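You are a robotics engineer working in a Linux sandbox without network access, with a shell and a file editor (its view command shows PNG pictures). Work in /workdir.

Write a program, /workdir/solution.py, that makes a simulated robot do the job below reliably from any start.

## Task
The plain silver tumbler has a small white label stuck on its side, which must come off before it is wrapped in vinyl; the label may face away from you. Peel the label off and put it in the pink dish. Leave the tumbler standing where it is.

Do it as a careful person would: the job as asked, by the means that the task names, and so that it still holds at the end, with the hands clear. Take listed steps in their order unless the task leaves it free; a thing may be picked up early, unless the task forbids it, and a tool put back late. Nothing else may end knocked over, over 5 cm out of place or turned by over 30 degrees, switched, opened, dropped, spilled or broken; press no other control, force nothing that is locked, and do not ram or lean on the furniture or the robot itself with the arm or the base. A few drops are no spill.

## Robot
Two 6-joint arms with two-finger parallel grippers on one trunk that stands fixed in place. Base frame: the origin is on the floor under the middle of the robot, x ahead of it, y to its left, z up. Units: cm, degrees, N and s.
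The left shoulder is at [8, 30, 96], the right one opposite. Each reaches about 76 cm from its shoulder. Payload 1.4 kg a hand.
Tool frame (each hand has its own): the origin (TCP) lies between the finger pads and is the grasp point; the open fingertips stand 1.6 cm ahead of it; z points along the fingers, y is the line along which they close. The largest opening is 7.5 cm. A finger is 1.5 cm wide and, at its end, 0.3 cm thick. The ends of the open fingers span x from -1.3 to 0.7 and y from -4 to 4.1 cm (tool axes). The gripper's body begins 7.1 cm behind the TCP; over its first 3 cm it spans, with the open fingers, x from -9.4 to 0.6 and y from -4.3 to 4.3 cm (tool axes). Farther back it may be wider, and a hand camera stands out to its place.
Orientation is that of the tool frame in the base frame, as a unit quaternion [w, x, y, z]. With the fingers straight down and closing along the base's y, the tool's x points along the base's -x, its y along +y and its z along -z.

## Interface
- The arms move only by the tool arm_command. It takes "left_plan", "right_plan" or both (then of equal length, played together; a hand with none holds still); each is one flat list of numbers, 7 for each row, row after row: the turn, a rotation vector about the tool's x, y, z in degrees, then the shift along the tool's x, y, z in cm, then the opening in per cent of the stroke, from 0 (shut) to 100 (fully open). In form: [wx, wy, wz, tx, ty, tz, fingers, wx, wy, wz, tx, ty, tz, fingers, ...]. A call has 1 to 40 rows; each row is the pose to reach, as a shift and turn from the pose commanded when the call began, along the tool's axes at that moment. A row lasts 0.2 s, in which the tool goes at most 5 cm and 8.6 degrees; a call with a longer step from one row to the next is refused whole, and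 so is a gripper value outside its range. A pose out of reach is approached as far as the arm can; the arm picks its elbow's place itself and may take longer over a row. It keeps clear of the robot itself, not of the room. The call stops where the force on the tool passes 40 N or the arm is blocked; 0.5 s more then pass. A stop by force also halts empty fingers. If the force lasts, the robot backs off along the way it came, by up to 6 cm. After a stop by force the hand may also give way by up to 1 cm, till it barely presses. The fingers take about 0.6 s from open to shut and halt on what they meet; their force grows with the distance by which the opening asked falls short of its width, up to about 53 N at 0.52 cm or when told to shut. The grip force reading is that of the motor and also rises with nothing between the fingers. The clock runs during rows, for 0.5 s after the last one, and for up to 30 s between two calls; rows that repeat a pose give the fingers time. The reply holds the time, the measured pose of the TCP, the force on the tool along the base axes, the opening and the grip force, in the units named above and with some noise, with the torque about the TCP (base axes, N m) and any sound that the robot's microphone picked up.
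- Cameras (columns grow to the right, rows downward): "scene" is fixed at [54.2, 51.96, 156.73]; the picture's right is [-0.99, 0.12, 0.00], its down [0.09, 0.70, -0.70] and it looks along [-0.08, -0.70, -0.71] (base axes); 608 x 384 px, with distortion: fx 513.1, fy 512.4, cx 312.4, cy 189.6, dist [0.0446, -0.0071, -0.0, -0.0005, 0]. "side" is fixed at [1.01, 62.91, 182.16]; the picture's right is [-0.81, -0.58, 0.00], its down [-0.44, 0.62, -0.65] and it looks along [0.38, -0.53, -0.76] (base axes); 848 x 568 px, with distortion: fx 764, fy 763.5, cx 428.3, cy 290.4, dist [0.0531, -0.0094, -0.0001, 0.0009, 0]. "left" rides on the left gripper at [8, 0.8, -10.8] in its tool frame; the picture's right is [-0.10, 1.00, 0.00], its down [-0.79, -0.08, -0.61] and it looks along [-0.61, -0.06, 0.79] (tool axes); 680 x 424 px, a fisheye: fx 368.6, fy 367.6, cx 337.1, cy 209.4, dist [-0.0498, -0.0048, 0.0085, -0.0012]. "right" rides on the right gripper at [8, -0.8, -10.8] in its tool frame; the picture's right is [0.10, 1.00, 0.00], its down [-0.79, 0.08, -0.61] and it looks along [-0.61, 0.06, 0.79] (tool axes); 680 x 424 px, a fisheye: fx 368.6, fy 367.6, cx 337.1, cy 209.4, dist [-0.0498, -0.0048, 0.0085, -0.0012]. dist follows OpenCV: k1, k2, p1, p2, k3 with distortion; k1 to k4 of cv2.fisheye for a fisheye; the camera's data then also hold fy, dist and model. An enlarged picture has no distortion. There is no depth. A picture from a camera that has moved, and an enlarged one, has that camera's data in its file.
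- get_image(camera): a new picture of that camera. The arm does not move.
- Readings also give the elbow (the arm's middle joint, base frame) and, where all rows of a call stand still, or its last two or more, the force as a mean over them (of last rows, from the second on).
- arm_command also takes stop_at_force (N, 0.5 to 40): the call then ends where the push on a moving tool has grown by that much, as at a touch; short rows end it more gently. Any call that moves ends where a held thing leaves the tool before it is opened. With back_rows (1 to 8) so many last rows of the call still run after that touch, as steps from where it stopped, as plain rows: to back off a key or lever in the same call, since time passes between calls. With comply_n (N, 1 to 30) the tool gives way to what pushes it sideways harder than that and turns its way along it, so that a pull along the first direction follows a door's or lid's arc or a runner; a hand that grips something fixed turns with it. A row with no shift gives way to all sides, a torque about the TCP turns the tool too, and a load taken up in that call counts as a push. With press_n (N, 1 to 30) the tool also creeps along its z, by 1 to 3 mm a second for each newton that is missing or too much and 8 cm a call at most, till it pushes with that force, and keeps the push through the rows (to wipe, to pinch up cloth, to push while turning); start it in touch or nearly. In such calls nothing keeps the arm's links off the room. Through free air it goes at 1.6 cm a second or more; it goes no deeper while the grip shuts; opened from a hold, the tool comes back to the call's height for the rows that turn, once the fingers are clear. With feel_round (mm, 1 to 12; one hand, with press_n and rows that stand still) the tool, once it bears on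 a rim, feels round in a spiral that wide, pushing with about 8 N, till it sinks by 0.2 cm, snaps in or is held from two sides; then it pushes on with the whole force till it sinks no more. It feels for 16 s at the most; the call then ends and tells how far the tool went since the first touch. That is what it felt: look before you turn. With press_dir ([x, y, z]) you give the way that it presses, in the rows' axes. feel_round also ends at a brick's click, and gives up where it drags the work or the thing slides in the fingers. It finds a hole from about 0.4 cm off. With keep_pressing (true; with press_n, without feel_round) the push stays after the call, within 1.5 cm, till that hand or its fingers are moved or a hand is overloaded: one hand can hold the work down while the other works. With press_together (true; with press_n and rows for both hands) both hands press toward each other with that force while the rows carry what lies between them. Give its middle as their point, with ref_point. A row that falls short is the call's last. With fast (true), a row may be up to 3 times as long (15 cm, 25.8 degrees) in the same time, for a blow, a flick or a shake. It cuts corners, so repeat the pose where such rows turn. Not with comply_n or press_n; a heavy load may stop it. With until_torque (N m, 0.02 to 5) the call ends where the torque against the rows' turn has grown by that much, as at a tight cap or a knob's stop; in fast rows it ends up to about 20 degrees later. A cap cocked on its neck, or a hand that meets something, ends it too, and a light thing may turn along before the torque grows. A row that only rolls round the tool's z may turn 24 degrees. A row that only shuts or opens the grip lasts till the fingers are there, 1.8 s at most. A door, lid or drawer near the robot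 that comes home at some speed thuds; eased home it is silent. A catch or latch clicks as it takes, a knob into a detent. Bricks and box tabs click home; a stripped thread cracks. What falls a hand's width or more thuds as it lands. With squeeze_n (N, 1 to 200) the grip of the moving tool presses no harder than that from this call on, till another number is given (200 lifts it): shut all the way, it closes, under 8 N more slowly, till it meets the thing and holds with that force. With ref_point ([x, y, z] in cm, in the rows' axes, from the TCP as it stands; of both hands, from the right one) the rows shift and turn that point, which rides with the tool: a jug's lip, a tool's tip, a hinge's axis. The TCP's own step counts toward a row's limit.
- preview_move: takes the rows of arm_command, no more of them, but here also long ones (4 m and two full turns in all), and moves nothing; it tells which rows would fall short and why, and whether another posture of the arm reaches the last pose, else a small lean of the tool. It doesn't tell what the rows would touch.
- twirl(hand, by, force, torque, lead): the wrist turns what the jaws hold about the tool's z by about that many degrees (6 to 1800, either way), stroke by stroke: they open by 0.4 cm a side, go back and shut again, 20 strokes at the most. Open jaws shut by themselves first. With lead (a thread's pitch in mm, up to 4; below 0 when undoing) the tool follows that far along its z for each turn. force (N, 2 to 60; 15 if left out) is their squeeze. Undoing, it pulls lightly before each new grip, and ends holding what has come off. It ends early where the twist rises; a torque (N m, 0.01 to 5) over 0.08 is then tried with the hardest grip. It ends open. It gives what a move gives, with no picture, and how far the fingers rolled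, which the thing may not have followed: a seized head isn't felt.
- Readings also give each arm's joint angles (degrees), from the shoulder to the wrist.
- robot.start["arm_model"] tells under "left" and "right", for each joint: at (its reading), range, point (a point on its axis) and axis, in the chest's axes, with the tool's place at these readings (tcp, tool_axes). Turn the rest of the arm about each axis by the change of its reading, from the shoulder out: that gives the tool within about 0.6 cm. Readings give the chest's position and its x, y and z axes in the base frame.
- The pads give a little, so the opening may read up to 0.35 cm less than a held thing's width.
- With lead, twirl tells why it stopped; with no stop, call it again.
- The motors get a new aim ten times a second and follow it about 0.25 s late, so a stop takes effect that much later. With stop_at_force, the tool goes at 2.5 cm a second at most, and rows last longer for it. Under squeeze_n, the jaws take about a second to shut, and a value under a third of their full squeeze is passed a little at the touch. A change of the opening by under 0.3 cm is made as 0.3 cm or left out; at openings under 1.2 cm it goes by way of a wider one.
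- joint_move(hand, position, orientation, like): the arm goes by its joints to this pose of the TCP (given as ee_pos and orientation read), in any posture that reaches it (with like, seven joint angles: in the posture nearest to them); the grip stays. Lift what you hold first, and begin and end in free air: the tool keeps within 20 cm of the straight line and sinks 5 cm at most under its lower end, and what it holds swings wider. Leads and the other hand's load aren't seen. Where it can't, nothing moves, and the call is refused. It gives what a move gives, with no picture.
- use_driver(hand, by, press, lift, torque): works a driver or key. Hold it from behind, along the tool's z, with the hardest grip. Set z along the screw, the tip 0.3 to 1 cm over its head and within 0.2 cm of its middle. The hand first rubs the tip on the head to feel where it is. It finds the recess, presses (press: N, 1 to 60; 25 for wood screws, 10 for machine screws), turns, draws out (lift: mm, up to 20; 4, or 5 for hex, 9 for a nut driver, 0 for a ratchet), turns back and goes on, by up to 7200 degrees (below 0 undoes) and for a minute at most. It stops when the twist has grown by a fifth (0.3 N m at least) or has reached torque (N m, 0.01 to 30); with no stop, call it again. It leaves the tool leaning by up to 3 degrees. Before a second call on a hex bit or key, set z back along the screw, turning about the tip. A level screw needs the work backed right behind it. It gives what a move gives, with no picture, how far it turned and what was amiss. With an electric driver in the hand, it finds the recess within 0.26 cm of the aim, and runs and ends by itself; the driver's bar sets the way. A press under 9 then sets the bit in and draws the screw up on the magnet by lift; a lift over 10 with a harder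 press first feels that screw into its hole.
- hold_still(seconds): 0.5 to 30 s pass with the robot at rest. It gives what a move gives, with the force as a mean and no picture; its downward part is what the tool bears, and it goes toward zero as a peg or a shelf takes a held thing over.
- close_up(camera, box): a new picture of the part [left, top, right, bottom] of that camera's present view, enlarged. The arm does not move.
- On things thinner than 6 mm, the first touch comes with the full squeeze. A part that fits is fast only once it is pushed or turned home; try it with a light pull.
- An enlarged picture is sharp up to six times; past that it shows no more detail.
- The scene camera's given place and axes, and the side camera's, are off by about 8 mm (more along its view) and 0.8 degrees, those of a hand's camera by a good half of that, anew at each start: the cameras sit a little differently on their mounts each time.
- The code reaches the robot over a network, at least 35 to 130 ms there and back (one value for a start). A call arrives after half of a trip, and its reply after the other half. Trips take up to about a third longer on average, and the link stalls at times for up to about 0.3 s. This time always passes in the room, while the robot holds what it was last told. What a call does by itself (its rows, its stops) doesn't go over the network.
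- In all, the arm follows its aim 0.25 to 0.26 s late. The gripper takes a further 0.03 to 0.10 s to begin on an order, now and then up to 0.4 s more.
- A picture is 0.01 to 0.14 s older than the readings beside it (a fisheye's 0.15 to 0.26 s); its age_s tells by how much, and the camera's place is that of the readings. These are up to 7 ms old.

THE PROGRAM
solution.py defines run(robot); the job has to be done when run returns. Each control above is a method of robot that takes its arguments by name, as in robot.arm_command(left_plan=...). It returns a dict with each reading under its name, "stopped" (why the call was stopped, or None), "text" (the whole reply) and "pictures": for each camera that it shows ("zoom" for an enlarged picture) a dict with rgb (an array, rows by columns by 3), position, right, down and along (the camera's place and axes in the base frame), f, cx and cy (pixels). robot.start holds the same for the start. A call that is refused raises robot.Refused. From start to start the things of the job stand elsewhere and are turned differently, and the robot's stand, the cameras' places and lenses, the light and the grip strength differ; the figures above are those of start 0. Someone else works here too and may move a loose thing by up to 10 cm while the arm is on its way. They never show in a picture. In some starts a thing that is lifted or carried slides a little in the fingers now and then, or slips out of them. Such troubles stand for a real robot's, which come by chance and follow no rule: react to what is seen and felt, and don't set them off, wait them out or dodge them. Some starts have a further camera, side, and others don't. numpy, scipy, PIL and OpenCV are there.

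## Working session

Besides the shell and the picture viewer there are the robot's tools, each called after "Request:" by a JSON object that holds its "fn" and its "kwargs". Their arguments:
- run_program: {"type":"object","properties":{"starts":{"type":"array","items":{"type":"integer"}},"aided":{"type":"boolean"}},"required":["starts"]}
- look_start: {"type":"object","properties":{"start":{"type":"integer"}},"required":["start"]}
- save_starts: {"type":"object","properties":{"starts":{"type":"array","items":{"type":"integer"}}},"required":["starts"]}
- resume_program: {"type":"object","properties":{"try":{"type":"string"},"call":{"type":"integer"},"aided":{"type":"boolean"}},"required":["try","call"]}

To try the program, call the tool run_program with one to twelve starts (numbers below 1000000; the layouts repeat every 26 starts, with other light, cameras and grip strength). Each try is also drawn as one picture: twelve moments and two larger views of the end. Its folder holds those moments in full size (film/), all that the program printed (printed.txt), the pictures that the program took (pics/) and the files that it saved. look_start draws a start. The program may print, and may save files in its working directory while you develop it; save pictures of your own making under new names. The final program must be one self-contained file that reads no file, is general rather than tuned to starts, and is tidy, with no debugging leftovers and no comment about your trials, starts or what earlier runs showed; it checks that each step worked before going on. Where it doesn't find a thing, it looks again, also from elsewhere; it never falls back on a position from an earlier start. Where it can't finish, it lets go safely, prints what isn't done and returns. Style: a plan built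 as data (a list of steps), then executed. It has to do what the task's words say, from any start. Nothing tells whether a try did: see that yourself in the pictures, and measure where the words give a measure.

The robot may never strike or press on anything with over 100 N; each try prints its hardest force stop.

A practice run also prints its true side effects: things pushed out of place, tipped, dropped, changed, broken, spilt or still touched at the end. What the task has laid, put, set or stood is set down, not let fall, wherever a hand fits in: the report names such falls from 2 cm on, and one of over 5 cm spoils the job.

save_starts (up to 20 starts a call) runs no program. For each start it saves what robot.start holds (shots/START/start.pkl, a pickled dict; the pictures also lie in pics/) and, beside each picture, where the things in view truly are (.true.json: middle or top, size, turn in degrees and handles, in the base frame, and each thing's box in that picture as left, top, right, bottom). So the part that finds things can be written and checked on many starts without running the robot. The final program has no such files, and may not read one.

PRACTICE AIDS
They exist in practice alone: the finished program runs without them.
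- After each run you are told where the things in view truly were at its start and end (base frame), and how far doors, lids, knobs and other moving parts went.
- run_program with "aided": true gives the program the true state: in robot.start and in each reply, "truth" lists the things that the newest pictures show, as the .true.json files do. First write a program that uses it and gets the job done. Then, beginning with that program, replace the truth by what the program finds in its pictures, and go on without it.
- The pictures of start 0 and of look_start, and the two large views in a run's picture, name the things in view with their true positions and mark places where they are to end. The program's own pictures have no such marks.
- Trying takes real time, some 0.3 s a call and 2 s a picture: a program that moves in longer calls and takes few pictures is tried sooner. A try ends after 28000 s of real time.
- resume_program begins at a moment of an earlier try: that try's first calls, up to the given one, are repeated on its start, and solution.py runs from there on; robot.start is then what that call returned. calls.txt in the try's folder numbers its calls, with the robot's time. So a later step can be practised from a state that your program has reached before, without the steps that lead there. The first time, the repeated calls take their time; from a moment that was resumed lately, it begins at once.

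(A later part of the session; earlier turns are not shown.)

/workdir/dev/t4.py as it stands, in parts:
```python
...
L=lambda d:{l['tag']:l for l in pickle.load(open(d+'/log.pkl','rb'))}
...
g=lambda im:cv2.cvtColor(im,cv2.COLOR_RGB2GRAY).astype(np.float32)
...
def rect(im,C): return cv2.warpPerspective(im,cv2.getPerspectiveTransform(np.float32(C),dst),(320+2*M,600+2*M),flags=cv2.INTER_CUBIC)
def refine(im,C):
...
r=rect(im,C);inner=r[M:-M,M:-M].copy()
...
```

View /workdir/pics/a.png

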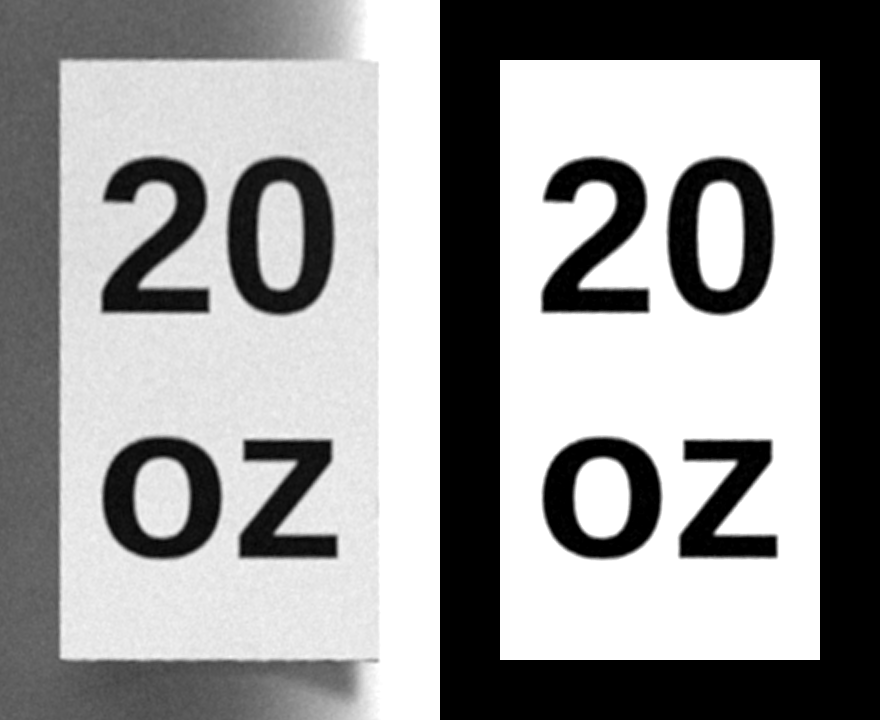

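```bash
cd /workdir; cat > dev/t5.py <<'E'
exec(open('dev/t4.py').read().split("C=refine(im")[0])
ink0=np.load('dev/ink.npy').astype(np.float32)
def inkof(r):
    inner=r[M:-M,M:-M].copy();bg=cv2.morphologyEx(cv2.GaussianBlur(inner,(0,0),2),cv2.MORPH_CLOSE,np.ones((61,61)));k=1-inner/bg;k=np.clip((k-.1)/(np.percentile(k,93)-.1),0,1);k[:12]=0;k[-12:]=0;k[:,:12]=0;k[:,-12:]=0;return k.astype(np.float32)
acc=[]
for d,tag,C in [('runs/009_start3','pulled',[[757,753],[699,746],[709,641],[773,649]]),('runs/009_start6','pinch',[[1393,742],[1324,745],[1310,623],[1389,620]]),('runs/009_start14','touch',[[141,1038],[77,1033],[71,909],[149,915]]),('runs/009_start1','touch',[[1060,499],[986,492],[993,369],[1077,376]]),('runs/009_start17','touch',[[1066,1043],[1000,1039],[1001,924],[1076,928]]),('runs/009_start3','touch',[[138,759],[65,751],[70,624],[153,632]]),('runs/009_start6','touch',[[1094,737],[1025,739],[1011,616],[1091,613]]),('runs/009_start12','touch',[[154,545],[89,538],[95,435],[170,441]])]:
    im=g(L(d)[tag]['zoom']['rgb']);C=(np.float32(C)%300+.5)*680/300-.5;C=refine(im,C);k=inkof(rect(im,C))
    cc,W=cv2.findTransformECC(ink0,k,np.eye(2,3,dtype=np.float32),cv2.MOTION_AFFINE,(3,100,1e-6),None,5);print(d,tag,round(cc,3),W[:,:2].ravel().round(4),(W@[160,300,1]-[160,300]).round(2))
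    if cc>.97: acc.append(W)
W=np.median(acc,0);ink=cv2.warpAffine(ink0,W,(320,600));np.save('dev/ink2.npy',ink)
s=cv2.resize(ink,(32,60),interpolation=cv2.INTER_AREA);q=np.round(np.clip(s/.95,0,1)*9).astype(int)
for i,row in enumerate(q): 
    if row.max()>0: print(i,''.join(str(v) if v else '.' for v in row))
E
python3 dev/t5.py
```

```text
runs/009_start3 pulled 0.979 [1.0256e+00 9.0000e-03 4.0000e-04 9.9990e-01] [ 4.07 -3.8 ]
runs/009_start6 pinch 0.991 [1.0031e+00 8.0000e-04 1.2000e-03 9.9870e-01] [-0.03  0.05]
runs/009_start14 touch 0.996 [ 1.0023e+00  5.0000e-04 -4.0000e-04  1.0006e+00] [ 0.07 -0.08]
runs/009_start1 touch 1.0 [1.0013e+00 8.0000e-04 1.9000e-03 9.9920e-01] [ 0.13 -0.42]
runs/009_start17 touch 0.999 [1.0019e+00 4.0000e-04 1.0000e-04 1.0005e+00] [-0.08 -0.11]
runs/009_start3 touch 1.0 [1.0012e+00 4.0000e-04 6.0000e-04 1.0000e+00] [ 0.07 -0.12]
runs/009_start6 touch 1.0 [ 1.001e+00  1.000e-04 -1.200e-03  9.998e-01] [ 0.1 -0.3]
runs/009_start12 touch 0.999 [ 1.0013e+00  6.0000e-04 -4.7000e-03  9.9780e-01] [ 0.39 -0.77]
9 .......12221........1221........
10 ......58999961....16999971......
11 .....6999999981...799999981.....
12 ....29993138994..4997226995.....
13 ....5995...4995..7992..1998.....
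14 ....1221...4996.1998....7991....
15 ...........7994.1997....6992....
16 ..........6998..2997....6993....
17 ........169992..2997....6993....
18 .......179982...2997....6993....
19 ......189971....1997....6992....
20 .....189961......998....7991....
21 .....7996........7991..1998.....
22 ....49982111111..4996115995.....
23 ....79999999998...799999981.....
24 ....89999999998...17999972......
25 ....22222222222.....2442........
37 ........12321......111.1111.....
38 ......279999951...5999999992....
39 .....3999879997...5999999992....
40 ....19993..17994...11115997.....
41 ....4997....3998......29981.....
42 ....6995....19991....18993......
43 ....7994.....9991....7994.......
44 ....6994....19991...5996........
45 ....5995....1999...49971........
46 ....29981...5996..29981.........
47 .....79973259992..8997444443....
48 .....1799999993..19999999997....
49 .......3688751...16777777775....
```

```bash
cd /workdir; cat > dev/p1.py <<'E'
"""Peel the label off the silver tumbler and lay it in the pink dish.

The label is flat and the wall is round, so its long edges stand a little proud.
One hand sets its fingertips on the wall on either side of it, pinches it lightly
by those edges, draws it off and sets it down in the dish. The fixed cameras give
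rough places; everything near a thing is steered by the hand's own camera.

Units: cm, degrees, N.
"""
import itertools
from typing import Callable, NamedTuple

import cv2
import numpy as np
from scipy import ndimage
from scipy.optimize import least_squares
from scipy.spatial.transform import Rotation

# ------------------------------------------------------------------ the things

TABLE_Z = 80.0
TUMBLER_RADIUS, TUMBLER_HEIGHT = 3.7, 20.5
DISH_RADIUS, DISH_FOOT_RADIUS, DISH_HEIGHT, DISH_FLOOR = 5.4, 3.6, 3.0, 0.4
SCRAP_HEIGHT = 1.4
LABEL_WIDTH, LABEL_LENGTH = 1.6, 3.0
LABEL_HEIGHT = 15.0                     # of its middle above the table; only a first guess

# The label's print in cells of 0.5 mm, as tenths of ink, by the first row of each line.
PRINT_CELLS_PER_CM = 20
PRINT_LINES = {9: """
.......12221........1221........
......58999961....16999971......
.....6999999981...799999981.....
....29993138994..4997226995.....
....5995...4995..7992..1998.....
....1221...4996.1998....7991....
...........7994.1997....6992....
..........6998..2997....6993....
........169992..2997....6993....
.......179982...2997....6993....
......189971....1997....6992....
.....189961......998....7991....
.....7996........7991..1998.....
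....49982111111..4996115995.....
....79999999998...799999981.....
....89999999998...17999972......
....22222222222.....2442........
""", 37: """
........12321......111.1111.....
......279999951...5999999992....
.....3999879997...5999999992....
....19993..17994...11115997.....
....4997....3998......29981.....
....6995....19991....18993......
....7994.....9991....7994.......
....6994....19991...5996........
....5995....1999...49971........
....29981...5996..29981.........
.....79973259992..8997444443....
.....1799999993..19999999997....
.......3688751...16777777775....
"""}

# -------------------------------------------------------- the hand (tool axes)

STROKE = 7.5
TIP = np.array([-0.3, 0.0, 1.6])        # middle between the ends of the fingers
TIP_CORNER = np.array([0.0, 0.0, 1.6])  # the same for the corners that the camera sees
TIP_THICKNESS = 0.3
UP = np.array([0.0, 0.0, 1.0])


class Failed(Exception):
    """A step did not bring what it should."""


# -------------------------------------------------------------------- geometry

def unit(v):
    return v / np.linalg.norm(v, axis=-1, keepdims=True)


def turn(*vector):
    """The rotation matrix of a rotation vector."""
    return Rotation.from_rotvec(vector, degrees=True).as_matrix()


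def turn_vector(matrix):
    return Rotation.from_matrix(matrix).as_rotvec(degrees=True)


def heading(v):
    return np.degrees(np.arctan2(v[1], v[0]))


def level(yaw):
    """The horizontal unit vector with this heading."""
    return np.stack([np.cos(np.radians(yaw)), np.sin(np.radians(yaw)), 0 * yaw], -1)


def aimed(yaw, pitch=0.0, roll=0.0):
    """Tool axes with the fingers heading yaw and pitched down; unrolled, the camera is below."""
    return turn(0, 0, yaw) @ turn(0, 90 + pitch, 0) @ turn(0, 0, roll)


class Pose(NamedTuple):
    at: np.ndarray
    axes: np.ndarray

    def to_base(self, points):
        return self.at + np.asarray(points) @ self.axes.T

    def to_own(self, points):
        return (np.asarray(points) - self.at) @ self.axes

    def shifted(self, by):
        return Pose(self.at + by, self.axes)


def tool_pose(tip, axes):
    """The pose of the tool that has its fingertips at tip."""
    return Pose(tip - axes @ TIP, axes)


def grid(xs, ys):
    """Points of the plane z = 0; x grows along the rows and y along the columns."""
    x, y = np.meshgrid(xs, ys, indexing="ij")
    return np.stack([x, y, np.zeros_like(x)], -1)


class View:
    """A picture with its camera; offset corrects the camera's given place."""

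    def __init__(self, picture, offset=0.0):
        self.rgb = np.asarray(picture["rgb"], np.float32)
        self.grey = self.rgb.mean(2)
        axes = np.column_stack([picture["right"], picture["down"], picture["along"]])
        self.pose = Pose(np.asarray(picture["position"]) + offset, axes)
        self.focal = np.array([picture["f"], picture.get("fy", picture["f"])])
        self.centre = np.array([picture["cx"], picture["cy"]])
        self.size = np.array(self.grey.shape[::-1])
        self.fisheye = picture.get("model") == "fisheye"
        self.dist = list(picture.get("dist", [0, 0]))[:4 if self.fisheye else 2]

    def _stretch(self, r):
        return 1 + sum(k * r ** (2 * i + 2) for i, k in enumerate(self.dist))

    def project(self, points):
        own = self.pose.to_own(points)
        off = np.linalg.norm(own[..., :2], axis=-1, keepdims=True) + 1e-9
        angle = np.minimum(np.arctan2(off, own[..., 2:]), 1.35 if self.fisheye else 1.0)
        r = angle if self.fisheye else np.tan(angle)
        return self.centre + self.focal * own[..., :2] / off * r * self._stretch(r)

    def rays(self, pixels):
        flat = (np.asarray(pixels) - self.centre) / self.focal
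        seen = r = np.linalg.norm(flat, axis=-1, keepdims=True) + 1e-9
        for _ in range(6):
            r = seen / self._stretch(r)
        angle = r if self.fisheye else np.arctan(r)
        return np.concatenate([flat / seen * np.sin(angle), np.cos(angle)], -1) @ self.pose.axes.T

    def shows(self, points, margin=0):
        pixels = self.project(points)
        return np.all((pixels >= margin) & (pixels <= self.size - 1 - margin), axis=-1)

    def sample(self, image, points):
        """The values of an image of this view where the points lie."""
        pixels = self.project(points)
        return ndimage.map_coordinates(image, [pixels[..., 1], pixels[..., 0]], order=1, mode="nearest")

    def pixels_per_cm(self, point):
        return self.focal[0] / np.linalg.norm(point - self.pose.at)

    def box(self, point, radius):
        """The square of the picture that shows a ball."""
        half = min(radius * self.pixels_per_cm(point), self.size.min() / 2 - 1)
        u, v = np.clip(self.project(point), half, self.size - 1 - half)
        return [int(u - half), int(v - half), int(u + half), int(v + half)]

E
cat > dev/p2.py <<'E'

# ---------------------------------------------------------------------- vision

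def blur(image, sigma):
    return cv2.GaussianBlur(image, (0, 0), sigma)


def disc(diameter):
    size = 2 * int(diameter / 2) + 1
    return cv2.getStructuringElement(cv2.MORPH_ELLIPSE, (size, size))


def best_places(places, scores, count, apart):
    """The best scoring places that lie well apart, each with its score."""
    found, scores = [], scores.copy()
    for _ in range(count):
        best = np.unravel_index(np.argmax(scores), scores.shape)
        found.append((scores[best], places[best]))
        scores[np.linalg.norm(places - places[best], axis=-1) < apart] = -np.inf
    return found


def table_places(step):
    """The part of the table top that the arms may reach."""
    return grid(np.arange(42, 92, step), np.arange(-45, 45, step)) + TABLE_Z * UP


def tumbler_scores(view, feet):
    """How well the outline of a plain, open, upright tumbler fits the view at each place."""
    light = blur(np.log(view.grey + 8), 0.9)
    slopes = [cv2.Sobel(light, cv2.CV_32F, *order) / 8 for order in ((1, 0), (0, 1))]
    chroma = np.log(blur(view.rgb, 1.0) + 8)
    chroma -= chroma.mean(2, keepdims=True)
    colourful = np.linalg.norm(chroma - np.median(chroma, axis=(0, 1)), axis=2)

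    def edge(points, tangent):
        along = unit(view.project(points + 0.1 * tangent) - view.project(points))
        du, dv = (view.sample(slope, points) for slope in slopes)
        across = np.abs(du * along[..., 1] - dv * along[..., 0])
        lengthwise = np.abs(du * along[..., 0] + dv * along[..., 1])
        return np.clip((across - 1.5 * lengthwise) / 0.04, 0, 1) * view.shows(points)

    top = feet + TUMBLER_HEIGHT * UP
    toward = unit((view.pose.at - feet) * [1, 1, 0])
    aside = np.cross(UP, toward)
    angles, heights = np.arange(0, 360, 18.0), np.linspace(2, TUMBLER_HEIGHT - 2, 8)
    rim = np.mean([edge(top + (TUMBLER_RADIUS - 0.3) * level(a), level(a + 90)) for a in angles], 0)
    flanks = [np.mean([edge(feet + side * TUMBLER_RADIUS * aside + h * UP, UP) for h in heights], 0)
              for side in (-1, 1)]
    wall = [feet + TUMBLER_RADIUS * toward + h * UP for h in heights]
    outside = np.median([view.sample(light, p) for p in wall[4:]], 0)
    inside = np.mean([view.sample(light, top + 1.8 * level(a)) for a in angles[::4]], 0)
    tint = np.mean([view.sample(colourful, p) for p in wall], 0)
    return (rim + 0.5 * sum(flanks) + np.clip(outside - inside, -0.5, 0.5) * view.shows(top)
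            - np.clip(4 * (tint - 0.12), 0, 1))


def find_tumblers(views):
    """Likely places of the tumbler's foot, the best first."""
    feet = table_places(0.4)
    maps = [blur(ndimage.maximum_filter(tumbler_scores(view, feet), 9), 2.0) for view in views]
    return best_places(feet, np.mean(maps, 0), 3, 8.0)


def pinkness(view):
    """About 1 on the dish and about 0 on grey things, wood and strong reds."""
    red, green, blue = np.log(blur(view.rgb, 0.8) + 6).transpose(2, 0, 1)
    warm, cool = red - green, blue - green
    greyish = (view.grey > np.percentile(view.grey, 50)) & (warm - cool < 0.25) & (warm < 0.25)
    if greyish.any():
        warm, cool = warm - np.median(warm[greyish]), cool - np.median(cool[greyish])
    return np.clip(np.minimum(warm / 0.2, (warm + 2 * cool) / 0.35), 0, 1) * (warm < 0.85)


def find_dish(views):
    """The score and the rough place of the dish's foot, from whole views of the table."""
    step = 0.5
    feet = table_places(step)
    offsets = np.linalg.norm(grid(*[np.arange(-9, 9.1, step)] * 2), axis=-1)
    inner, outer = offsets < DISH_RADIUS, (offsets > DISH_RADIUS + 1) & (offsets < 9)
    kernel = (inner / inner.sum() - 1.5 * outer / outer.sum()).astype(np.float32)
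    middle = feet + (DISH_HEIGHT - 0.5) * UP
    maps = [cv2.filter2D(view.sample(pinkness(view), middle) * view.shows(middle), -1, kernel)
            for view in views]
    weights = [np.clip(scores.max(), 0.01, 1) ** 4 for scores in maps]
    _, foot = best_places(feet, np.average(maps, 0, weights), 1, 0)[0]
    near = np.linalg.norm(feet - foot, axis=-1) < 3
    return max(scores[near].max() for scores in maps), foot


def fit_dish(view, guess):
    """The pose of the dish's foot from its outline in a near view, or None."""
    pink = cv2.morphologyEx((pinkness(view) > 0.5).astype(np.uint8), cv2.MORPH_OPEN, disc(5))
    outlines = cv2.findContours(pink, cv2.RETR_EXTERNAL, cv2.CHAIN_APPROX_NONE)[0]
    middle = guess.to_base(DISH_HEIGHT * UP)
    reach = DISH_RADIUS * view.pixels_per_cm(middle)
    outlines = [o for o in outlines if cv2.contourArea(o) > 0.05 * reach ** 2
                and cv2.pointPolygonTest(o, view.project(middle).tolist(), True) > -1.5 * reach]
    if not outlines:
        return None
    pixels = np.concatenate(outlines)[:, 0]
    by_hand = cv2.dilate((view.grey < 0.5 * np.median(view.grey[pink > 0])).astype(np.uint8), disc(7))
    free = (by_hand[pixels[:, 1], pixels[:, 0]] == 0) & np.all((pixels > 3) & (pixels < view.size - 4), 1)
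    if free.sum() < 1.5 * reach:
        return None
    rays = view.rays(pixels[free][::2])
    heights = np.linspace(0, DISH_HEIGHT, 5)[:, None]
    radii = np.interp(heights, [0, DISH_HEIGHT], [DISH_FOOT_RADIUS, DISH_RADIUS])

    def posed(x):
        return Pose(guess.at + x[:3], turn(x[3], x[4], 0))

    def misses(x):
        pose = posed(x)
        eye, own = pose.to_own(view.pose.at), rays @ pose.axes
        depth = (heights - eye[2]) / np.minimum(own[:, 2], -0.05)
        off = np.linalg.norm(eye[:2] + depth[..., None] * own[:, :2], axis=-1) - radii
        return np.r_[off.min(0), x[:3] / 30, x[3:] / 25]

    x = np.zeros(5)
    for tolerance in (2.0, 0.4, 0.08):
        x = least_squares(misses, x, loss="cauchy", f_scale=tolerance, x_scale=[1, 1, 1, 4, 4]).x
    fitting = np.abs(misses(x)[:-5]) < 0.2
    if 2 * fitting.sum() < 1.5 * reach or fitting.mean() < 0.5 or abs(x[2]) > 5:
        return None
    return posed(x)


def find_scraps(view, dish):
    """Points of the dish's floor (in its own axes) that something other than the dish covers."""
    floor = grid(*[np.arange(-DISH_FOOT_RADIUS, DISH_FOOT_RADIUS, 0.1)] * 2) + DISH_FLOOR * UP
    points = dish.to_base(floor + 0.4 * SCRAP_HEIGHT * UP)
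    colour = np.stack([view.sample(np.log(view.rgb[..., c] + 6), points) for c in range(3)], -1)
    within = np.linalg.norm(floor[..., :2], axis=-1) < DISH_FOOT_RADIUS - 0.5
    colour -= np.median(colour[within], 0)
    odd = np.linalg.norm(colour - 0.7 * colour.mean(-1, keepdims=True), axis=-1) > 0.15
    odd = cv2.morphologyEx((odd & within).astype(np.uint8), cv2.MORPH_CLOSE, disc(5))
    odd = cv2.morphologyEx(odd, cv2.MORPH_OPEN, disc(3))
    return floor[::2, ::2][odd[::2, ::2] > 0]


def print_image():
    """The label's ink, upright. In the label's axes x runs down it and z into the wall."""
    image = np.zeros((round(LABEL_LENGTH * PRINT_CELLS_PER_CM), round(LABEL_WIDTH * PRINT_CELLS_PER_CM)),
                     np.float32)
    for first, art in PRINT_LINES.items():
        for row, cells in enumerate(art.split(), first):
            image[row] = [int(cell) / 9 for cell in cells.replace(".", "0")]
    return image


PRINT = print_image()


def label_cells(rows, columns, cells_per_cm):
    """The middles of a patch of cells about the label's middle, in the order of its picture."""
    return grid((np.arange(rows) - (rows - 1) / 2) / cells_per_cm,
                ((columns - 1) / 2 - np.arange(columns)) / cells_per_cm)


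def ink_of(view, near):
    """How much darker than its ground each thin stroke is."""
    scale = view.pixels_per_cm(near)
    grey = blur(view.grey, max(0.5, 0.02 * scale))
    return 1 - grey / (cv2.morphologyEx(grey, cv2.MORPH_CLOSE, disc(0.28 * scale + 2)) + 1)


def search_label(view, ink, guesses, span):
    """The pose, in the plane of one of the guesses, where the print matches best."""
    cells_per_cm = 12
    size = int(2 * span * cells_per_cm)
    cells = label_cells(size + int(LABEL_LENGTH * cells_per_cm), size + int(LABEL_WIDTH * cells_per_cm),
                        cells_per_cm)
    model = blur(cv2.resize(PRINT, (19, 36), interpolation=cv2.INTER_AREA), 0.8)
    best = (-1.0, None)
    for guess in guesses:
        points = guess.to_base(cells)
        patch = blur(view.sample(ink, points) * view.shows(points), 0.8)
        patch[::7, ::5] += 0.1          # keeps blank ground from matching by chance
        _, score, _, (column, row) = cv2.minMaxLoc(cv2.matchTemplate(patch, model, cv2.TM_CCOEFF_NORMED))
        if score > best[0]:
            best = (score, Pose(points[row:row + 36, column:column + 19].mean((0, 1)), guess.axes))
    return best[1]


def refine_label(view, ink, guess):
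    """The label's pose near a guess, and how well its print matches there (1 at best)."""
    cells = label_cells(*PRINT.shape, PRINT_CELLS_PER_CM)

    def standard(image, sigma):
        image = blur(image.astype(np.float64), sigma)[3:-3, 1:-1].ravel()
        return (image - image.mean()) / (np.linalg.norm(image - image.mean()) + 1e-6)

    def posed(x):
        return Pose(guess.to_base(x[:3]), guess.axes @ turn(*x[3:]))

    def misses(x, sigma):
        seen = view.sample(ink, posed(x).to_base(cells))
        return np.r_[standard(seen, sigma) - standard(PRINT, sigma), x[3:] / 500]

    x = np.zeros(6)
    for sigma in (2.5, 0.8):
        x = least_squares(misses, x, args=(sigma,), x_scale=[0.1, 0.1, 0.5, 3, 3, 3], max_nfev=25).x
    return 1 - np.sum(misses(x, 0.8)[:-3] ** 2) / 2, posed(x)


def find_label(view, guess, span, turns=((0, 0, 0),)):
    """The label's pose within span of a guess, which may be off by one of the turns, or None."""
    ink = ink_of(view, guess.at)
    guesses = [Pose(view.pose.at + depth * (guess.at - view.pose.at), guess.axes @ turn(*by))
               for depth in (0.9, 1.0, 1.1) for by in turns]
    match, pose = refine_label(view, ink, search_label(view, ink, guesses, span))
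    return pose if match > 0.8 else None


def camera_error(view, tool, opening):
    """How far the hand's camera sits from its given place (tool axes), by the open fingertips."""
    step = 0.02
    corner = tool.to_base(TIP_CORNER)
    across = tool.axes[:, 1]
    ahead = unit(np.cross(across, corner - view.pose.at))
    ahead *= np.sign(ahead @ tool.axes[:, 2])
    plane = Pose(corner, np.column_stack([-ahead, across, np.cross(across, ahead)]))
    tips = []
    for side in (-1, 1):
        cells = grid(np.arange(-1.3, 1.8, step), side * opening / 2 + np.arange(-1.3, 1.3, step))
        patch = blur(view.sample(view.grey, plane.to_base(cells)), 1.0)
        finger, ground = np.percentile(patch[-20:], 10), np.median(patch[:30])
        blobs, _ = ndimage.label(patch < (finger + ground) / 2)
        blob = blobs == np.bincount(blobs[-1][blobs[-1] > 0], minlength=1).argmax()
        if ground < 1.6 * finger or blob[0].any():
            return None
        end = cells[blob][cells[blob][:, 0] < cells[blob][:, 0].min() + 0.12]
        tips.append(end.mean(0) - [0.07, 0, 0])
    scale = (tips[1][1] - tips[0][1]) / (opening + TIP_THICKNESS)
    sight = (plane.to_base(np.mean(tips, 0)) - view.pose.at) / scale
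    error = tool.axes.T @ (corner - sight - view.pose.at)
    return error if np.linalg.norm(error) < 1.6 and abs(tips[0][0] - tips[1][0]) < 0.25 else None

E
cat > dev/t6.py <<'E'
exec(open('dev/p1.py').read());exec(open('dev/p2.py').read())
np.set_printoptions(precision=2,suppress=True,linewidth=170)
import pickle,glob,time
for d in sorted(glob.glob('runs/00[89]*')):
    log={l['tag']:l for l in pickle.load(open(d+'/log.pkl','rb'))}
    l=log['wide'];tool=Pose(l['p'],l['R']);e=camera_error(View(l['zoom']),tool,l['w']);print(d,l['side'],e)
    if e is None: e=np.zeros(3)
    lab=np.array([t for t in log['far']['truth'] if t['name']=='size label'][0]['centre'])
    g=Pose(lab,aimed(0))
    for tag in ['far','near','close','touch','pinch']:
        l=log[tag];tool=Pose(l['p'],l['R']);v=View(l['zoom'],tool.axes@e);t=time.time()
        p=find_label(v,g,6 if tag=='far' else 2.5)
        if p is None: print('   ',tag,None);continue
        m=refine_label(v,ink_of(v,p.at),p)[0];g=p
        print('   ',tag,round(m,3),'err',p.at-lab,'rot',turn_vector(p.axes@aimed(0).T),'in tool',tool.to_own(p.at),round(time.time()-t,1))
E
python3 dev/t6.py
```

```text
runs/008_start0 right [-0.36  0.14 -0.63]
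    far 0.998 err [-0.02  0.76  2.08] rot [ 1.11  0.07 -1.37] in tool [-10.58   0.93  19.92] 0.3
    near 0.997 err [-1.41  0.05  1.63] rot [ 1.45  2.86 -1.15] in tool [-1.65  0.15  6.75] 0.3
    close 0.995 err [-1.2   0.14  1.65] rot [ 1.28  2.08 -1.23] in tool [-1.33  0.18  2.5 ] 0.3
    touch 0.998 err [0.16 0.4  2.29] rot [ 1.38  3.44 -2.25] in tool [-1.73  0.19  1.32] 0.3
    pinch 0.988 err [0.33 0.22 2.3 ] rot [-0.13  3.43 -0.68] in tool [-1.69 -0.02  1.36] 0.3
runs/009_start1 right [-0.86  0.27  1.  ]
    far 0.998 err [ 0.23 -0.26 -0.13] rot [ 1.1  -1.45 -0.69] in tool [-8.69 -0.15 21.14] 0.2
    near 0.999 err [ 0.65 -0.02  0.19] rot [1.31 1.05 0.08] in tool [-0.55 -0.07  8.93] 0.3
    close 0.999 err [ 0.67 -0.1   0.24] rot [1.3  1.12 0.52] in tool [-0.1  -0.18  4.31] 0.2
    touch 0.997 err [ 0.71 -0.14  0.32] rot [1.38 0.85 0.55] in tool [-0.02 -0.29  1.78] 0.3
    pinch None
runs/009_start12 right [0.29 0.13 0.11]
    far 0.997 err [ 0.21 -0.51 -0.  ] rot [ 0.09 -2.24  0.32] in tool [-8.56 -0.27 21.45] 0.2
    near 0.999 err [ 0.61 -0.13  0.05] rot [0.81 1.18 0.18] in tool [-0.09 -0.19  8.84] 0.2
    close 0.999 err [ 0.63 -0.1   0.16] rot [ 0.86  1.35 -0.45] in tool [ 0.18 -0.12  4.27] 0.2
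    touch 0.996 err [ 0.57 -0.14  0.28] rot [ 0.96  1.3  -0.03] in tool [-0.75 -0.34  1.58] 0.3
    pinch 0.993 err [0.55 0.19 0.62] rot [ 0.55  1.3  -2.67] in tool [-0.4  -0.    1.49] 0.3
runs/009_start14 right [-0.48  0.32 -0.07]
    far 0.998 err [ 0.15 -0.1  -1.41] rot [-0.37 -0.78 -0.25] in tool [-7.67  0.1  22.02] 0.2
    near 0.997 err [ 1.73 -0.08 -0.46] rot [-0.82 -1.02  0.23] in tool [ 0.47 -0.12 10.06] 0.3
    close 0.998 err [ 1.61 -0.24 -0.27] rot [-0.95 -0.21  0.47] in tool [ 0.64 -0.44  5.24] 0.2
    touch 0.996 err [ 1.44 -0.48 -0.15] rot [-0.96 -0.11  0.86] in tool [ 0.8  -0.77  2.42] 0.2
    pinch None
runs/009_start17 right [-0.65  0.09 -0.33]
    far 0.997 err [ 0.49 -0.78 -0.51] rot [-2.22 -0.75  1.61] in tool [-8.64 -0.78 21.83] 0.1
    near 0.997 err [ 1.79 -0.31 -0.3 ] rot [-2.08 -1.67  0.36] in tool [ 0.1  -0.3  10.19] 0.3
    close 0.997 err [ 1.76 -0.3  -0.13] rot [-1.97 -1.56  0.17] in tool [ 0.36 -0.29  5.61] 0.2
    touch 0.997 err [ 1.71 -0.32 -0.05] rot [-1.84 -0.72 -0.42] in tool [ 0.14 -0.36  2.78] 0.2
    pinch 0.962 err [ 1.71 -0.31 -0.03] rot [-1.84 -0.44 -0.07] in tool [ 0.07 -0.42  2.72] 0.2
runs/009_start3 right [-0.8   0.66  1.01]
    far 0.997 err [ 0.1  -0.8  -1.44] rot [ 0.72 -1.   -0.23] in tool [-7.6  -0.58 22.03] 0.2
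    near 0.999 err [ 1.61 -0.13 -0.45] rot [ 1.03 -0.79  0.81] in tool [ 0.18 -0.11  9.9 ] 0.2
    close 0.999 err [ 1.57 -0.22 -0.31] rot [ 1.03 -0.33  0.87] in tool [ 0.63 -0.27  5.32] 0.2
    touch 0.998 err [ 1.55 -0.31 -0.18] rot [ 1.04 -0.18  0.74] in tool [ 0.52 -0.4   2.6 ] 0.2
    pinch 0.997 err [ 1.5 -0.3 -0.2] rot [1.13 0.37 0.83] in tool [ 0.5  -0.39  2.47] 0.3
runs/009_start4 right [-0.22 -0.08  0.16]
    far 0.997 err [-0.07  0.83  1.95] rot [ 5.77 -0.54 -0.44] in tool [-9.75  0.73 20.06] 0.2
    near 0.999 err [-0.66 -0.02  2.47] rot [ 5.64 -1.82  0.4 ] in tool [-2.6   0.11  7.63] 0.2
    close 0.999 err [-0.61 -0.11  2.33] rot [ 5.39 -1.9   0.68] in tool [-2.02 -0.15  3.13] 0.2
    touch 0.996 err [0.43 0.18 2.78] rot [ 5.28 -1.82  0.45] in tool [-2.27 -0.08  1.55] 0.3
    pinch None
runs/009_start6 left [-0.67 -0.19 -0.23]
    far 0.997 err [ 0.22  0.73 -1.04] rot [ 2.21 -1.18 -0.16] in tool [-6.75  0.54 22.14] 0.2
    near 0.996 err [ 1.52  0.16 -0.77] rot [ 1.71 -1.8  -0.07] in tool [ 0.63 -0.05  9.9 ] 0.2
    close 0.994 err [ 1.44  0.03 -0.5 ] rot [ 1.5  -2.13  0.12] in tool [0.76 0.04 5.22] 0.2
    touch 0.994 err [ 1.45 -0.06 -0.33] rot [ 1.54 -1.47  0.29] in tool [0.57 0.03 2.41] 0.3
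    pinch 0.99 err [ 1.37 -0.07 -0.36] rot [ 1.29 -0.76  1.59] in tool [ 0.47 -0.02  2.32] 0.3
runs/009_start8 right [-1.06  0.11  0.32]
    far 0.998 err [0.11 0.9  2.55] rot [ 0.71  1.69 -1.42] in tool [-10.75   0.95  19.8 ] 0.2
    near 0.995 err [-1.49  0.07  2.08] rot [ 0.56  2.   -0.99] in tool [-2.32  0.19  6.72] 0.2
    close 0.996 err [-1.21  0.13  2.12] rot [ 0.58  0.03 -0.96] in tool [-1.8   0.19  2.59] 0.3
    touch 0.995 err [0.04 0.34 2.59] rot [ 0.02  4.37 -0.72] in tool [-1.8   0.17  1.1 ] 0.2
    pinch 0.98 err [0.21 0.17 2.61] rot [-0.26  5.74 -0.77] in tool [-1.84  0.04  1.22] 0.2
```

```bash
cd /workdir; sed -i 's/^TIP = np.array(\[-0.3, 0.0, 1.6\]) /TIP = np.array([0.1, 0.0, 1.6])  /; s/^TIP_CORNER = np.array(\[0.0, 0.0, 1.6\])/TIP_CORNER = np.array([0.5, 0.0, 1.6])/' dev/p1.py; cat > dev/t7.py <<'E'
exec(open('dev/p1.py').read());exec(open('dev/p2.py').read())
np.set_printoptions(precision=1,suppress=True,linewidth=170)
import pickle,glob,time,json,sys
for i in range(int(sys.argv[1]),int(sys.argv[2])):
    s=pickle.load(open(f'shots/{i}/start.pkl','rb'));T={}
    for f in glob.glob(f'shots/{i}/pics/*.true.json'):
        for t in json.load(open(f))['things']: T.setdefault(t['name'],t)
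    tu=np.array(T['size label']['centre'])+[3.7,0,0];D=np.array(T['scrap dish']['centre']);o=f'{i:2d}'
    V={c:View(s['pictures'][c]) for c in('scene','side') if c in s['pictures']};t=time.time()
    for cs in [[c] for c in V]+[list(V)]*(len(V)>1):
        f=find_tumblers([V[c] for c in cs]);e=np.linalg.norm((f[0][1]-tu)[:2]);sc,d=find_dish([V[c] for c in cs]);ed=np.linalg.norm((d-D)[:2])
        o+=f' | T {e:4.1f}{"!" if e>4 else " "} {f[0][0]:.2f}/{f[1][0]:.2f} D {ed:4.1f}{"!" if ed>4 else " "} {sc:.2f}'
    print(o)
print(time.time()-t)
E
python3 dev/t7.py 0 40
```

```text
 0 | T  1.4  2.31/1.53 D  1.6  0.89 | T  1.2  2.39/1.34 D  1.5  0.90 | T  1.0  2.27/1.31 D  1.0  0.90
 1 | T  0.4  2.40/1.37 D  0.3  0.92 | T  1.6  2.20/1.49 D  1.4  0.95 | T  0.8  2.28/1.02 D  0.9  0.95
 2 | T  1.1  2.06/1.43 D  0.4  0.92 | T  0.0  2.39/1.52 D  2.0  0.47 | T  0.6  2.21/1.17 D  0.4  0.92
 3 | T  1.5  1.86/1.74 D  0.7  0.66 | T  1.0  2.23/1.19 D  0.6  0.95 | T  1.1  2.02/1.27 D  0.6  0.95
 4 | T  2.1  2.36/1.59 D  2.4  0.92 | T  0.2  2.12/1.63 D  0.5  0.94 | T  1.0  2.18/1.26 D  1.3  0.94
 5 | T  1.5  2.49/1.54 D  1.0  0.92 | T  1.0  1.86/1.40 D  0.1  0.71 | T  1.0  2.16/1.18 D  1.0  0.92
 6 | T  1.5  2.42/1.40 D  1.4  0.94 | T  0.3  2.18/1.45 D  0.4  0.93 | T  1.0  2.26/1.18 D  0.9  0.94
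 7 | T  5.0! 1.70/1.47 D  3.5  0.87 | T  0.8  2.37/1.40 D  0.9  0.93 | T  0.7  1.60/1.32 D  0.9  0.93
 8 | T  0.9  2.03/1.55 D  1.2  0.95 | T  0.9  2.09/1.37 D  1.0  0.75 | T  0.8  2.04/1.09 D  1.2  0.95
 9 | T  0.9  2.37/1.40 D  1.0  0.90 | T  1.3  2.14/1.54 D  1.6  0.72 | T  0.6  2.20/1.23 D  0.5  0.90
10 | T  1.6  2.43/1.52 D  1.6  0.93 | T  0.9  1.79/1.37 D  0.5  0.95 | T  0.4  2.03/1.16 D  0.7  0.95
11 | T  1.5  2.09/1.46 D  0.9  0.94 | T  0.3  2.42/1.43 D  0.3  0.94 | T  0.6  2.23/1.19 D  0.3  0.94
12 | T  1.0  2.25/1.45 D  0.7  0.95 | T  0.7  2.22/1.32 D  0.7  0.94 | T  0.2  2.18/0.99 D  0.1  0.95
13 | T  0.2  2.27/1.18 D  0.5  0.92 | T  1.1  2.19/1.46 D  1.3  0.91 | T  0.7  2.21/1.27 D  0.7  0.92
14 | T  3.0  2.15/1.58 D  3.3  0.92 | T  0.2  2.12/1.51 D  0.6  0.95 | T  1.4  2.03/1.20 D  1.3  0.95
15 | T  0.6  2.40/1.42 D  0.5  0.91 | T  0.2  2.03/1.41 D  0.1  0.94 | T  0.2  2.21/1.02 D  0.5  0.94
16 | T  5.2! 1.97/1.55 D  4.9! 0.92 | T  0.9  2.42/1.41 D  0.6  0.94 | T  2.0  1.62/1.17 D  1.4  0.94
17 | T  1.3  2.38/1.53 D  0.9  0.91 | T  0.4  2.13/1.58 D  0.9  0.94 | T  0.6  2.23/1.21 D  0.5  0.94
18 | T  3.4  2.05/1.55 D  2.8  0.96 | T  0.9  2.24/1.72 D  1.0  0.84 | T  2.2  2.08/1.11 D  2.1  0.96
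19 | T  4.7! 2.19/1.57 D  3.9  0.96 | T  1.4  1.78/1.34 D  1.2  0.96 | T  2.9  1.81/1.26 D  2.3  0.96
20 | T  1.1  2.24/1.46 D  0.9  0.94 | T  1.7  2.06/1.46 D  1.8  0.95 | T  1.0  2.11/1.13 D  1.0  0.95
21 | T  1.2  2.36/1.55 D  0.7  0.92 | T  1.4  2.11/1.21 D  1.2  0.94 | T  0.4  2.14/1.25 D  0.4  0.94
22 | T  3.1  2.43/1.53 D  3.4  0.88 | T  1.0  2.23/1.33 D  0.9  0.95 | T  1.3  2.16/1.11 D  0.9  0.95
23 | T  2.4  2.42/1.67 D  2.8  0.92 | T  1.7  2.18/1.33 D  1.0  0.93 | T  1.9  2.28/1.10 D  2.4  0.93
24 | T  3.2  2.12/1.46 D  2.7  0.91 | T  1.0  2.22/1.48 D  2.3  0.54 | T  2.1  2.08/1.20 D  2.7  0.91
25 | T  1.2  2.48/1.42 D  1.6  0.93 | T  0.4  2.22/1.23 D  1.1  0.94 | T  0.4  2.30/1.21 D  0.4  0.94
26 | T  3.1  2.40/1.47 D  2.6  0.91 | T  1.4  1.96/1.30 D  0.9  0.91 | T  0.6  1.94/1.19 D  1.2  0.91
27 | T  0.9  2.34/1.43 D  0.3  0.95 | T  0.9  2.47/1.35 D  1.2  0.90 | T  0.8  2.38/1.17 D  0.2  0.95
28 | T  1.3  2.39/1.38 D  0.4  0.94 | T  0.4  2.40/1.33 D  0.4  0.89 | T  0.4  2.36/1.18 D  0.4  0.94
29 | T  2.7  2.48/1.66 D  3.2  0.88 | T  0.6  2.24/1.23 D  0.2  0.90 | T  1.0  2.21/1.29 D  1.8  0.90
30 | T  1.2  2.39/1.46 D  1.3  0.94 | T  1.5  2.37/1.58 D  2.1  0.94 | T  1.1  2.32/1.39 D  1.0  0.94
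31 | T  2.5  2.43/1.43 D  2.3  0.94 | T  1.8  2.09/1.18 D  2.2  0.95 | T  1.6  2.07/0.97 D  1.6  0.95
32 | T  2.8  2.33/1.36 D  2.9  0.94 | T  1.4  2.42/1.48 D  1.1  0.95 | T  2.0  2.19/1.26 D  1.7  0.95
33 | T  2.0  2.49/1.53 D  1.9  0.94 | T  1.6  2.05/1.48 D  1.6  0.95 | T  0.7  2.05/1.19 D  0.7  0.95
34 | T  1.2  2.44/1.44 D  1.2  0.94 | T  1.6  2.24/1.54 D  1.4  0.95 | T  0.4  2.20/1.19 D  0.3  0.95
35 | T  2.4  2.06/1.46 D  2.4  0.95 | T  0.4  2.32/1.31 D  0.6  0.95 | T  1.2  2.11/1.06 D  1.3  0.95
36 | T  2.8  2.16/1.56 D  2.1  0.81 | T  0.4  2.15/1.36 D  0.4  0.86 | T  1.2  1.99/1.07 D  0.2  0.86
37 | T  2.6  2.48/1.71 D  3.4  0.91 | T  0.6  2.05/1.42 D  0.6  0.91 | T  1.5  2.16/1.32 D  1.5  0.91
38 | T  3.0  2.38/1.61 D  3.2  0.91 | T  0.4  2.38/1.17 D  0.4  0.94 | T  1.2  2.13/1.27 D  1.3  0.94
39 | T  2.5  2.30/1.38 D  4.3! 0.64 | T  1.5  2.48/1.44 D  1.2  0.92 | T  1.2  2.25/1.26 D  1.2  0.92
2.8642544746398926
```

```bash
cd /workdir; cat > dev/t8.py <<'E'
exec(open('dev/p1.py').read());exec(open('dev/p2.py').read())
np.set_printoptions(precision=2,suppress=True,linewidth=170)
import pickle,glob,time
ims=[]
for d in sorted(glob.glob('runs/00[89]*')):
    log={l['tag']:l for l in pickle.load(open(d+'/log.pkl','rb'))}
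    l=log['wide'];tool=Pose(l['p'],l['R']);e=camera_error(View(l['zoom']),tool,l['w']);o=d[-7:]
    D=np.array([t for t in log['dish1']['truth'] if t['name']=='scrap dish'][0]['centre'])-[0,0,1.5]
    for tag in ['dish0','dish1','dish2']:
        l=log[tag];tool=Pose(l['p'],l['R']);v=View(l['full'],tool.axes@e);t=time.time()
        p=fit_dish(v,Pose(D+[2,-2,0],np.eye(3)))
        im=np.ascontiguousarray(l['full']['rgb'][...,::-1])
        o+=f' | {p and p.at-D} {p and turn_vector(p.axes)[:2].round(0)}'
        if p:
            for r,h in((5.4,3),(3.6,0.4)):
                for u in v.project(p.to_base(r*level(np.arange(0,360,10.))+h*UP)): cv2.circle(im,(int(u[0]+.5),int(u[1]+.5)),1,(0,255,0),-1)
            for u in v.project(p.to_base(find_scraps(v,p)+.5*UP)): cv2.circle(im,(int(u[0]+.5),int(u[1]+.5)),0,(255,0,0),-1)
        if tag!='dish0': ims.append(im[:260,190:490])
    print(o)
cv2.imwrite('pics/m.png',np.vstack([np.hstack(ims[i:i+6]) for i in(0,6,12)]))
E
python3 dev/t8.py
```

```text
_start0 | [1.07 0.64 0.38] [ 0. -3.] | [0.6  0.72 0.26] [-0. -3.] | [0.31 0.77 0.19] [ 0. -3.]
_start1 | [-0.29 -0.07 -0.78] [2. 1.] | [-0.13 -0.18 -0.71] [1. 1.] | [-0.05 -0.21 -0.68] [2. 1.]
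start12 | [-0.12 -0.24 -0.88] [0. 1.] | [ 0.02 -0.12 -0.74] [-0.  1.] | [ 0.13  0.01 -0.71] [0. 1.]
start14 | [ 0.35 -0.19 -2.04] [-0.  2.] | [ 0.57 -0.31 -1.78] [-0.  2.] | [ 0.73 -0.37 -1.49] [-0.  2.]
start17 | [-0.31 -0.8  -1.28] [-1.  2.] | [-0.   -0.61 -1.08] [-1.  2.] | [ 0.2  -0.48 -0.95] [-1.  2.]
_start3 | [-0.81 -0.01 -1.53] [2. 2.] | [-0.49 -0.23 -1.44] [2. 2.] | [-0.29 -0.36 -1.32] [2. 2.]
_start4 | [0.42 1.11 1.5 ] [ 4. -2.] | [0.18 0.73 1.24] [ 4. -2.] | [0.33 0.62 1.07] [ 4. -3.]
_start6 | [-0.18  0.96 -1.23] [2. 2.] | [ 0.09  0.46 -1.13] [2. 2.] | [ 0.46  0.24 -1.01] [2. 2.]
_start8 | [0.84 0.48 1.4 ] [-1. -3.] | [0.45 0.56 1.05] [-1. -3.] | [0.31 0.65 0.95] [-1. -4.]
```

View /workdir/pics/m.png

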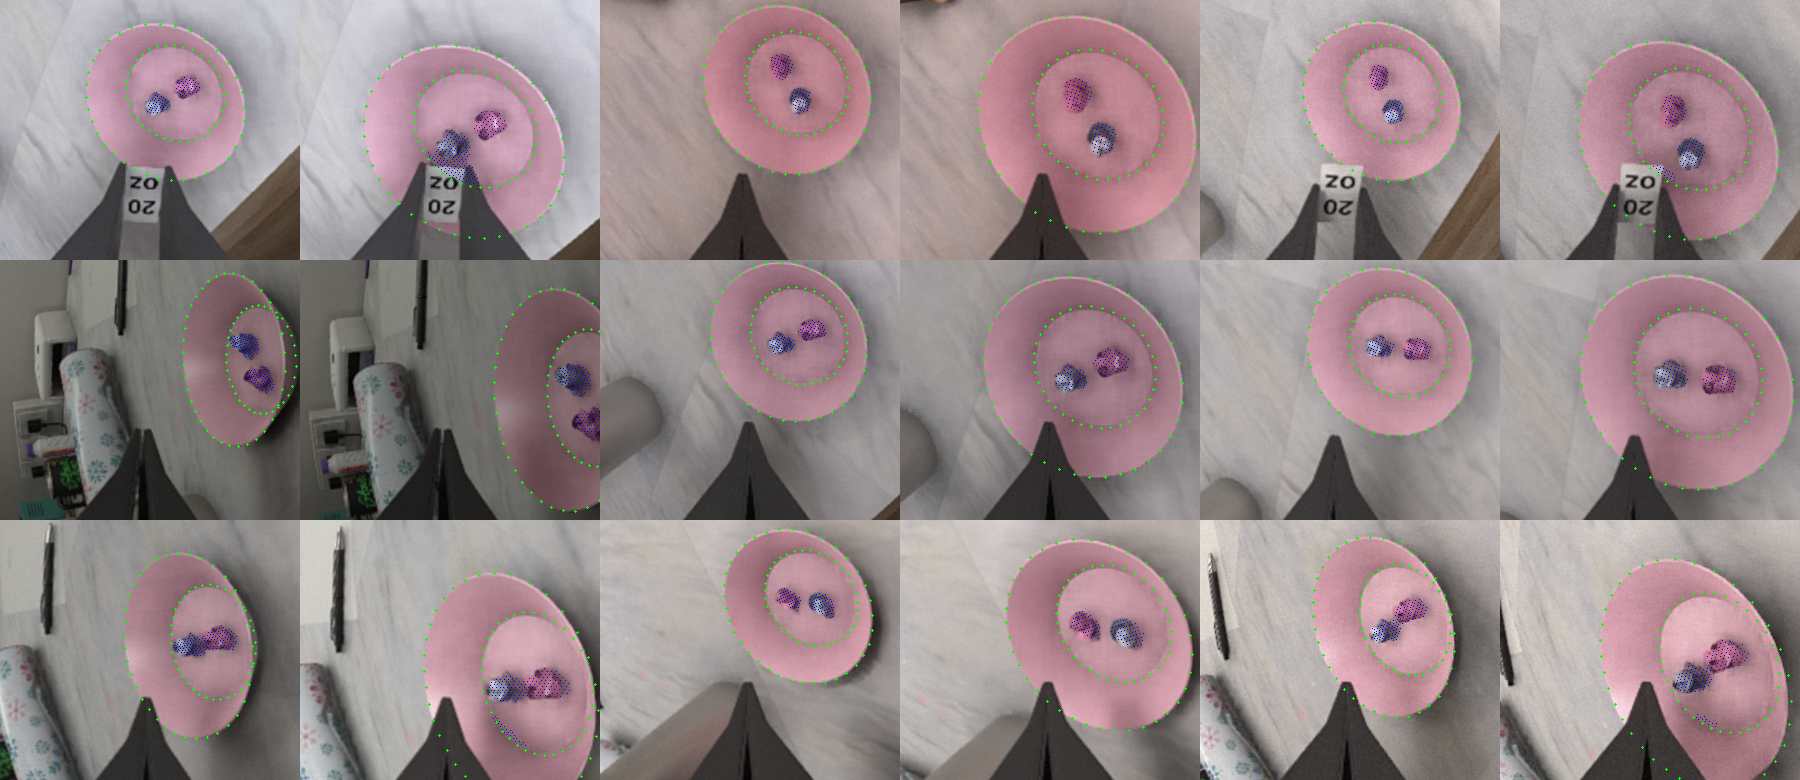

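```bash
cd /workdir; cat > dev/t9.py <<'E'
exec(open('dev/p1.py').read())
import pickle
def hand_points(opening):
    back=np.arange(0,7.2,0.7)
    fingers=[(x,side*y,1.6-s) for s in back for side in(-1,1) for x in(0.6,-0.3-0.55*s,-0.3-1.15*s) for y in(opening/2+0.3+0.36*s,)]
    body=list(itertools.product((0.6,-4.4,-9.4),(-5,5),(-7.1,-10.1)))
    wrist=list(itertools.product((-1,-12.5),(-3.5,3.5),(-13,-20)))
    cam=[np.array([8.6,0,-11.6])+aimed(0,-37.6).T@np.array(c)*0+np.array(c) for c in [(2,0,0),(-2,0,0),(0,0,2),(0,0,-2),(0,2,0),(0,-2,0)]]
    return np.array(fingers+body+wrist+cam)
ims=[]
for i,cam,h in[(7,'scene','left'),(8,'scene','right'),(0,'scene','right'),(9,'scene','left'),(13,'side','right'),(5,'side','left')]:
    s=pickle.load(open(f'shots/{i}/start.pkl','rb'));v=View(s['pictures'][cam]);q=s[h+'_orientation']
    tool=Pose(np.array(s[h+'_ee_pos']),Rotation.from_quat(q,scalar_first=True).as_matrix());b=v.box(tool.to_base([-1,0,-9]),17);k=600/(b[2]-b[0])
    im=cv2.resize(s['pictures'][cam]['rgb'][b[1]:b[3],b[0]:b[2],::-1],(600,600),interpolation=cv2.INTER_CUBIC);im=(255*(im/255)**.6).astype(np.uint8)
    for u in v.project(tool.to_base(hand_points(7.5))): cv2.circle(im,(int((u[0]-b[0]+.5)*k),int((u[1]-b[1]+.5)*k)),2,(0,255,0),-1)
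    u=v.project(s['pictures'][h]['position']);cv2.circle(im,(int((u[0]-b[0]+.5)*k),int((u[1]-b[1]+.5)*k)),3,(0,0,255),-1)
    ims.append(im)
cv2.imwrite('pics/m.png',np.vstack([np.hstack(ims[:3]),np.hstack(ims[3:])]))
E
python3 dev/t9.py
```

```text
(no output)
```

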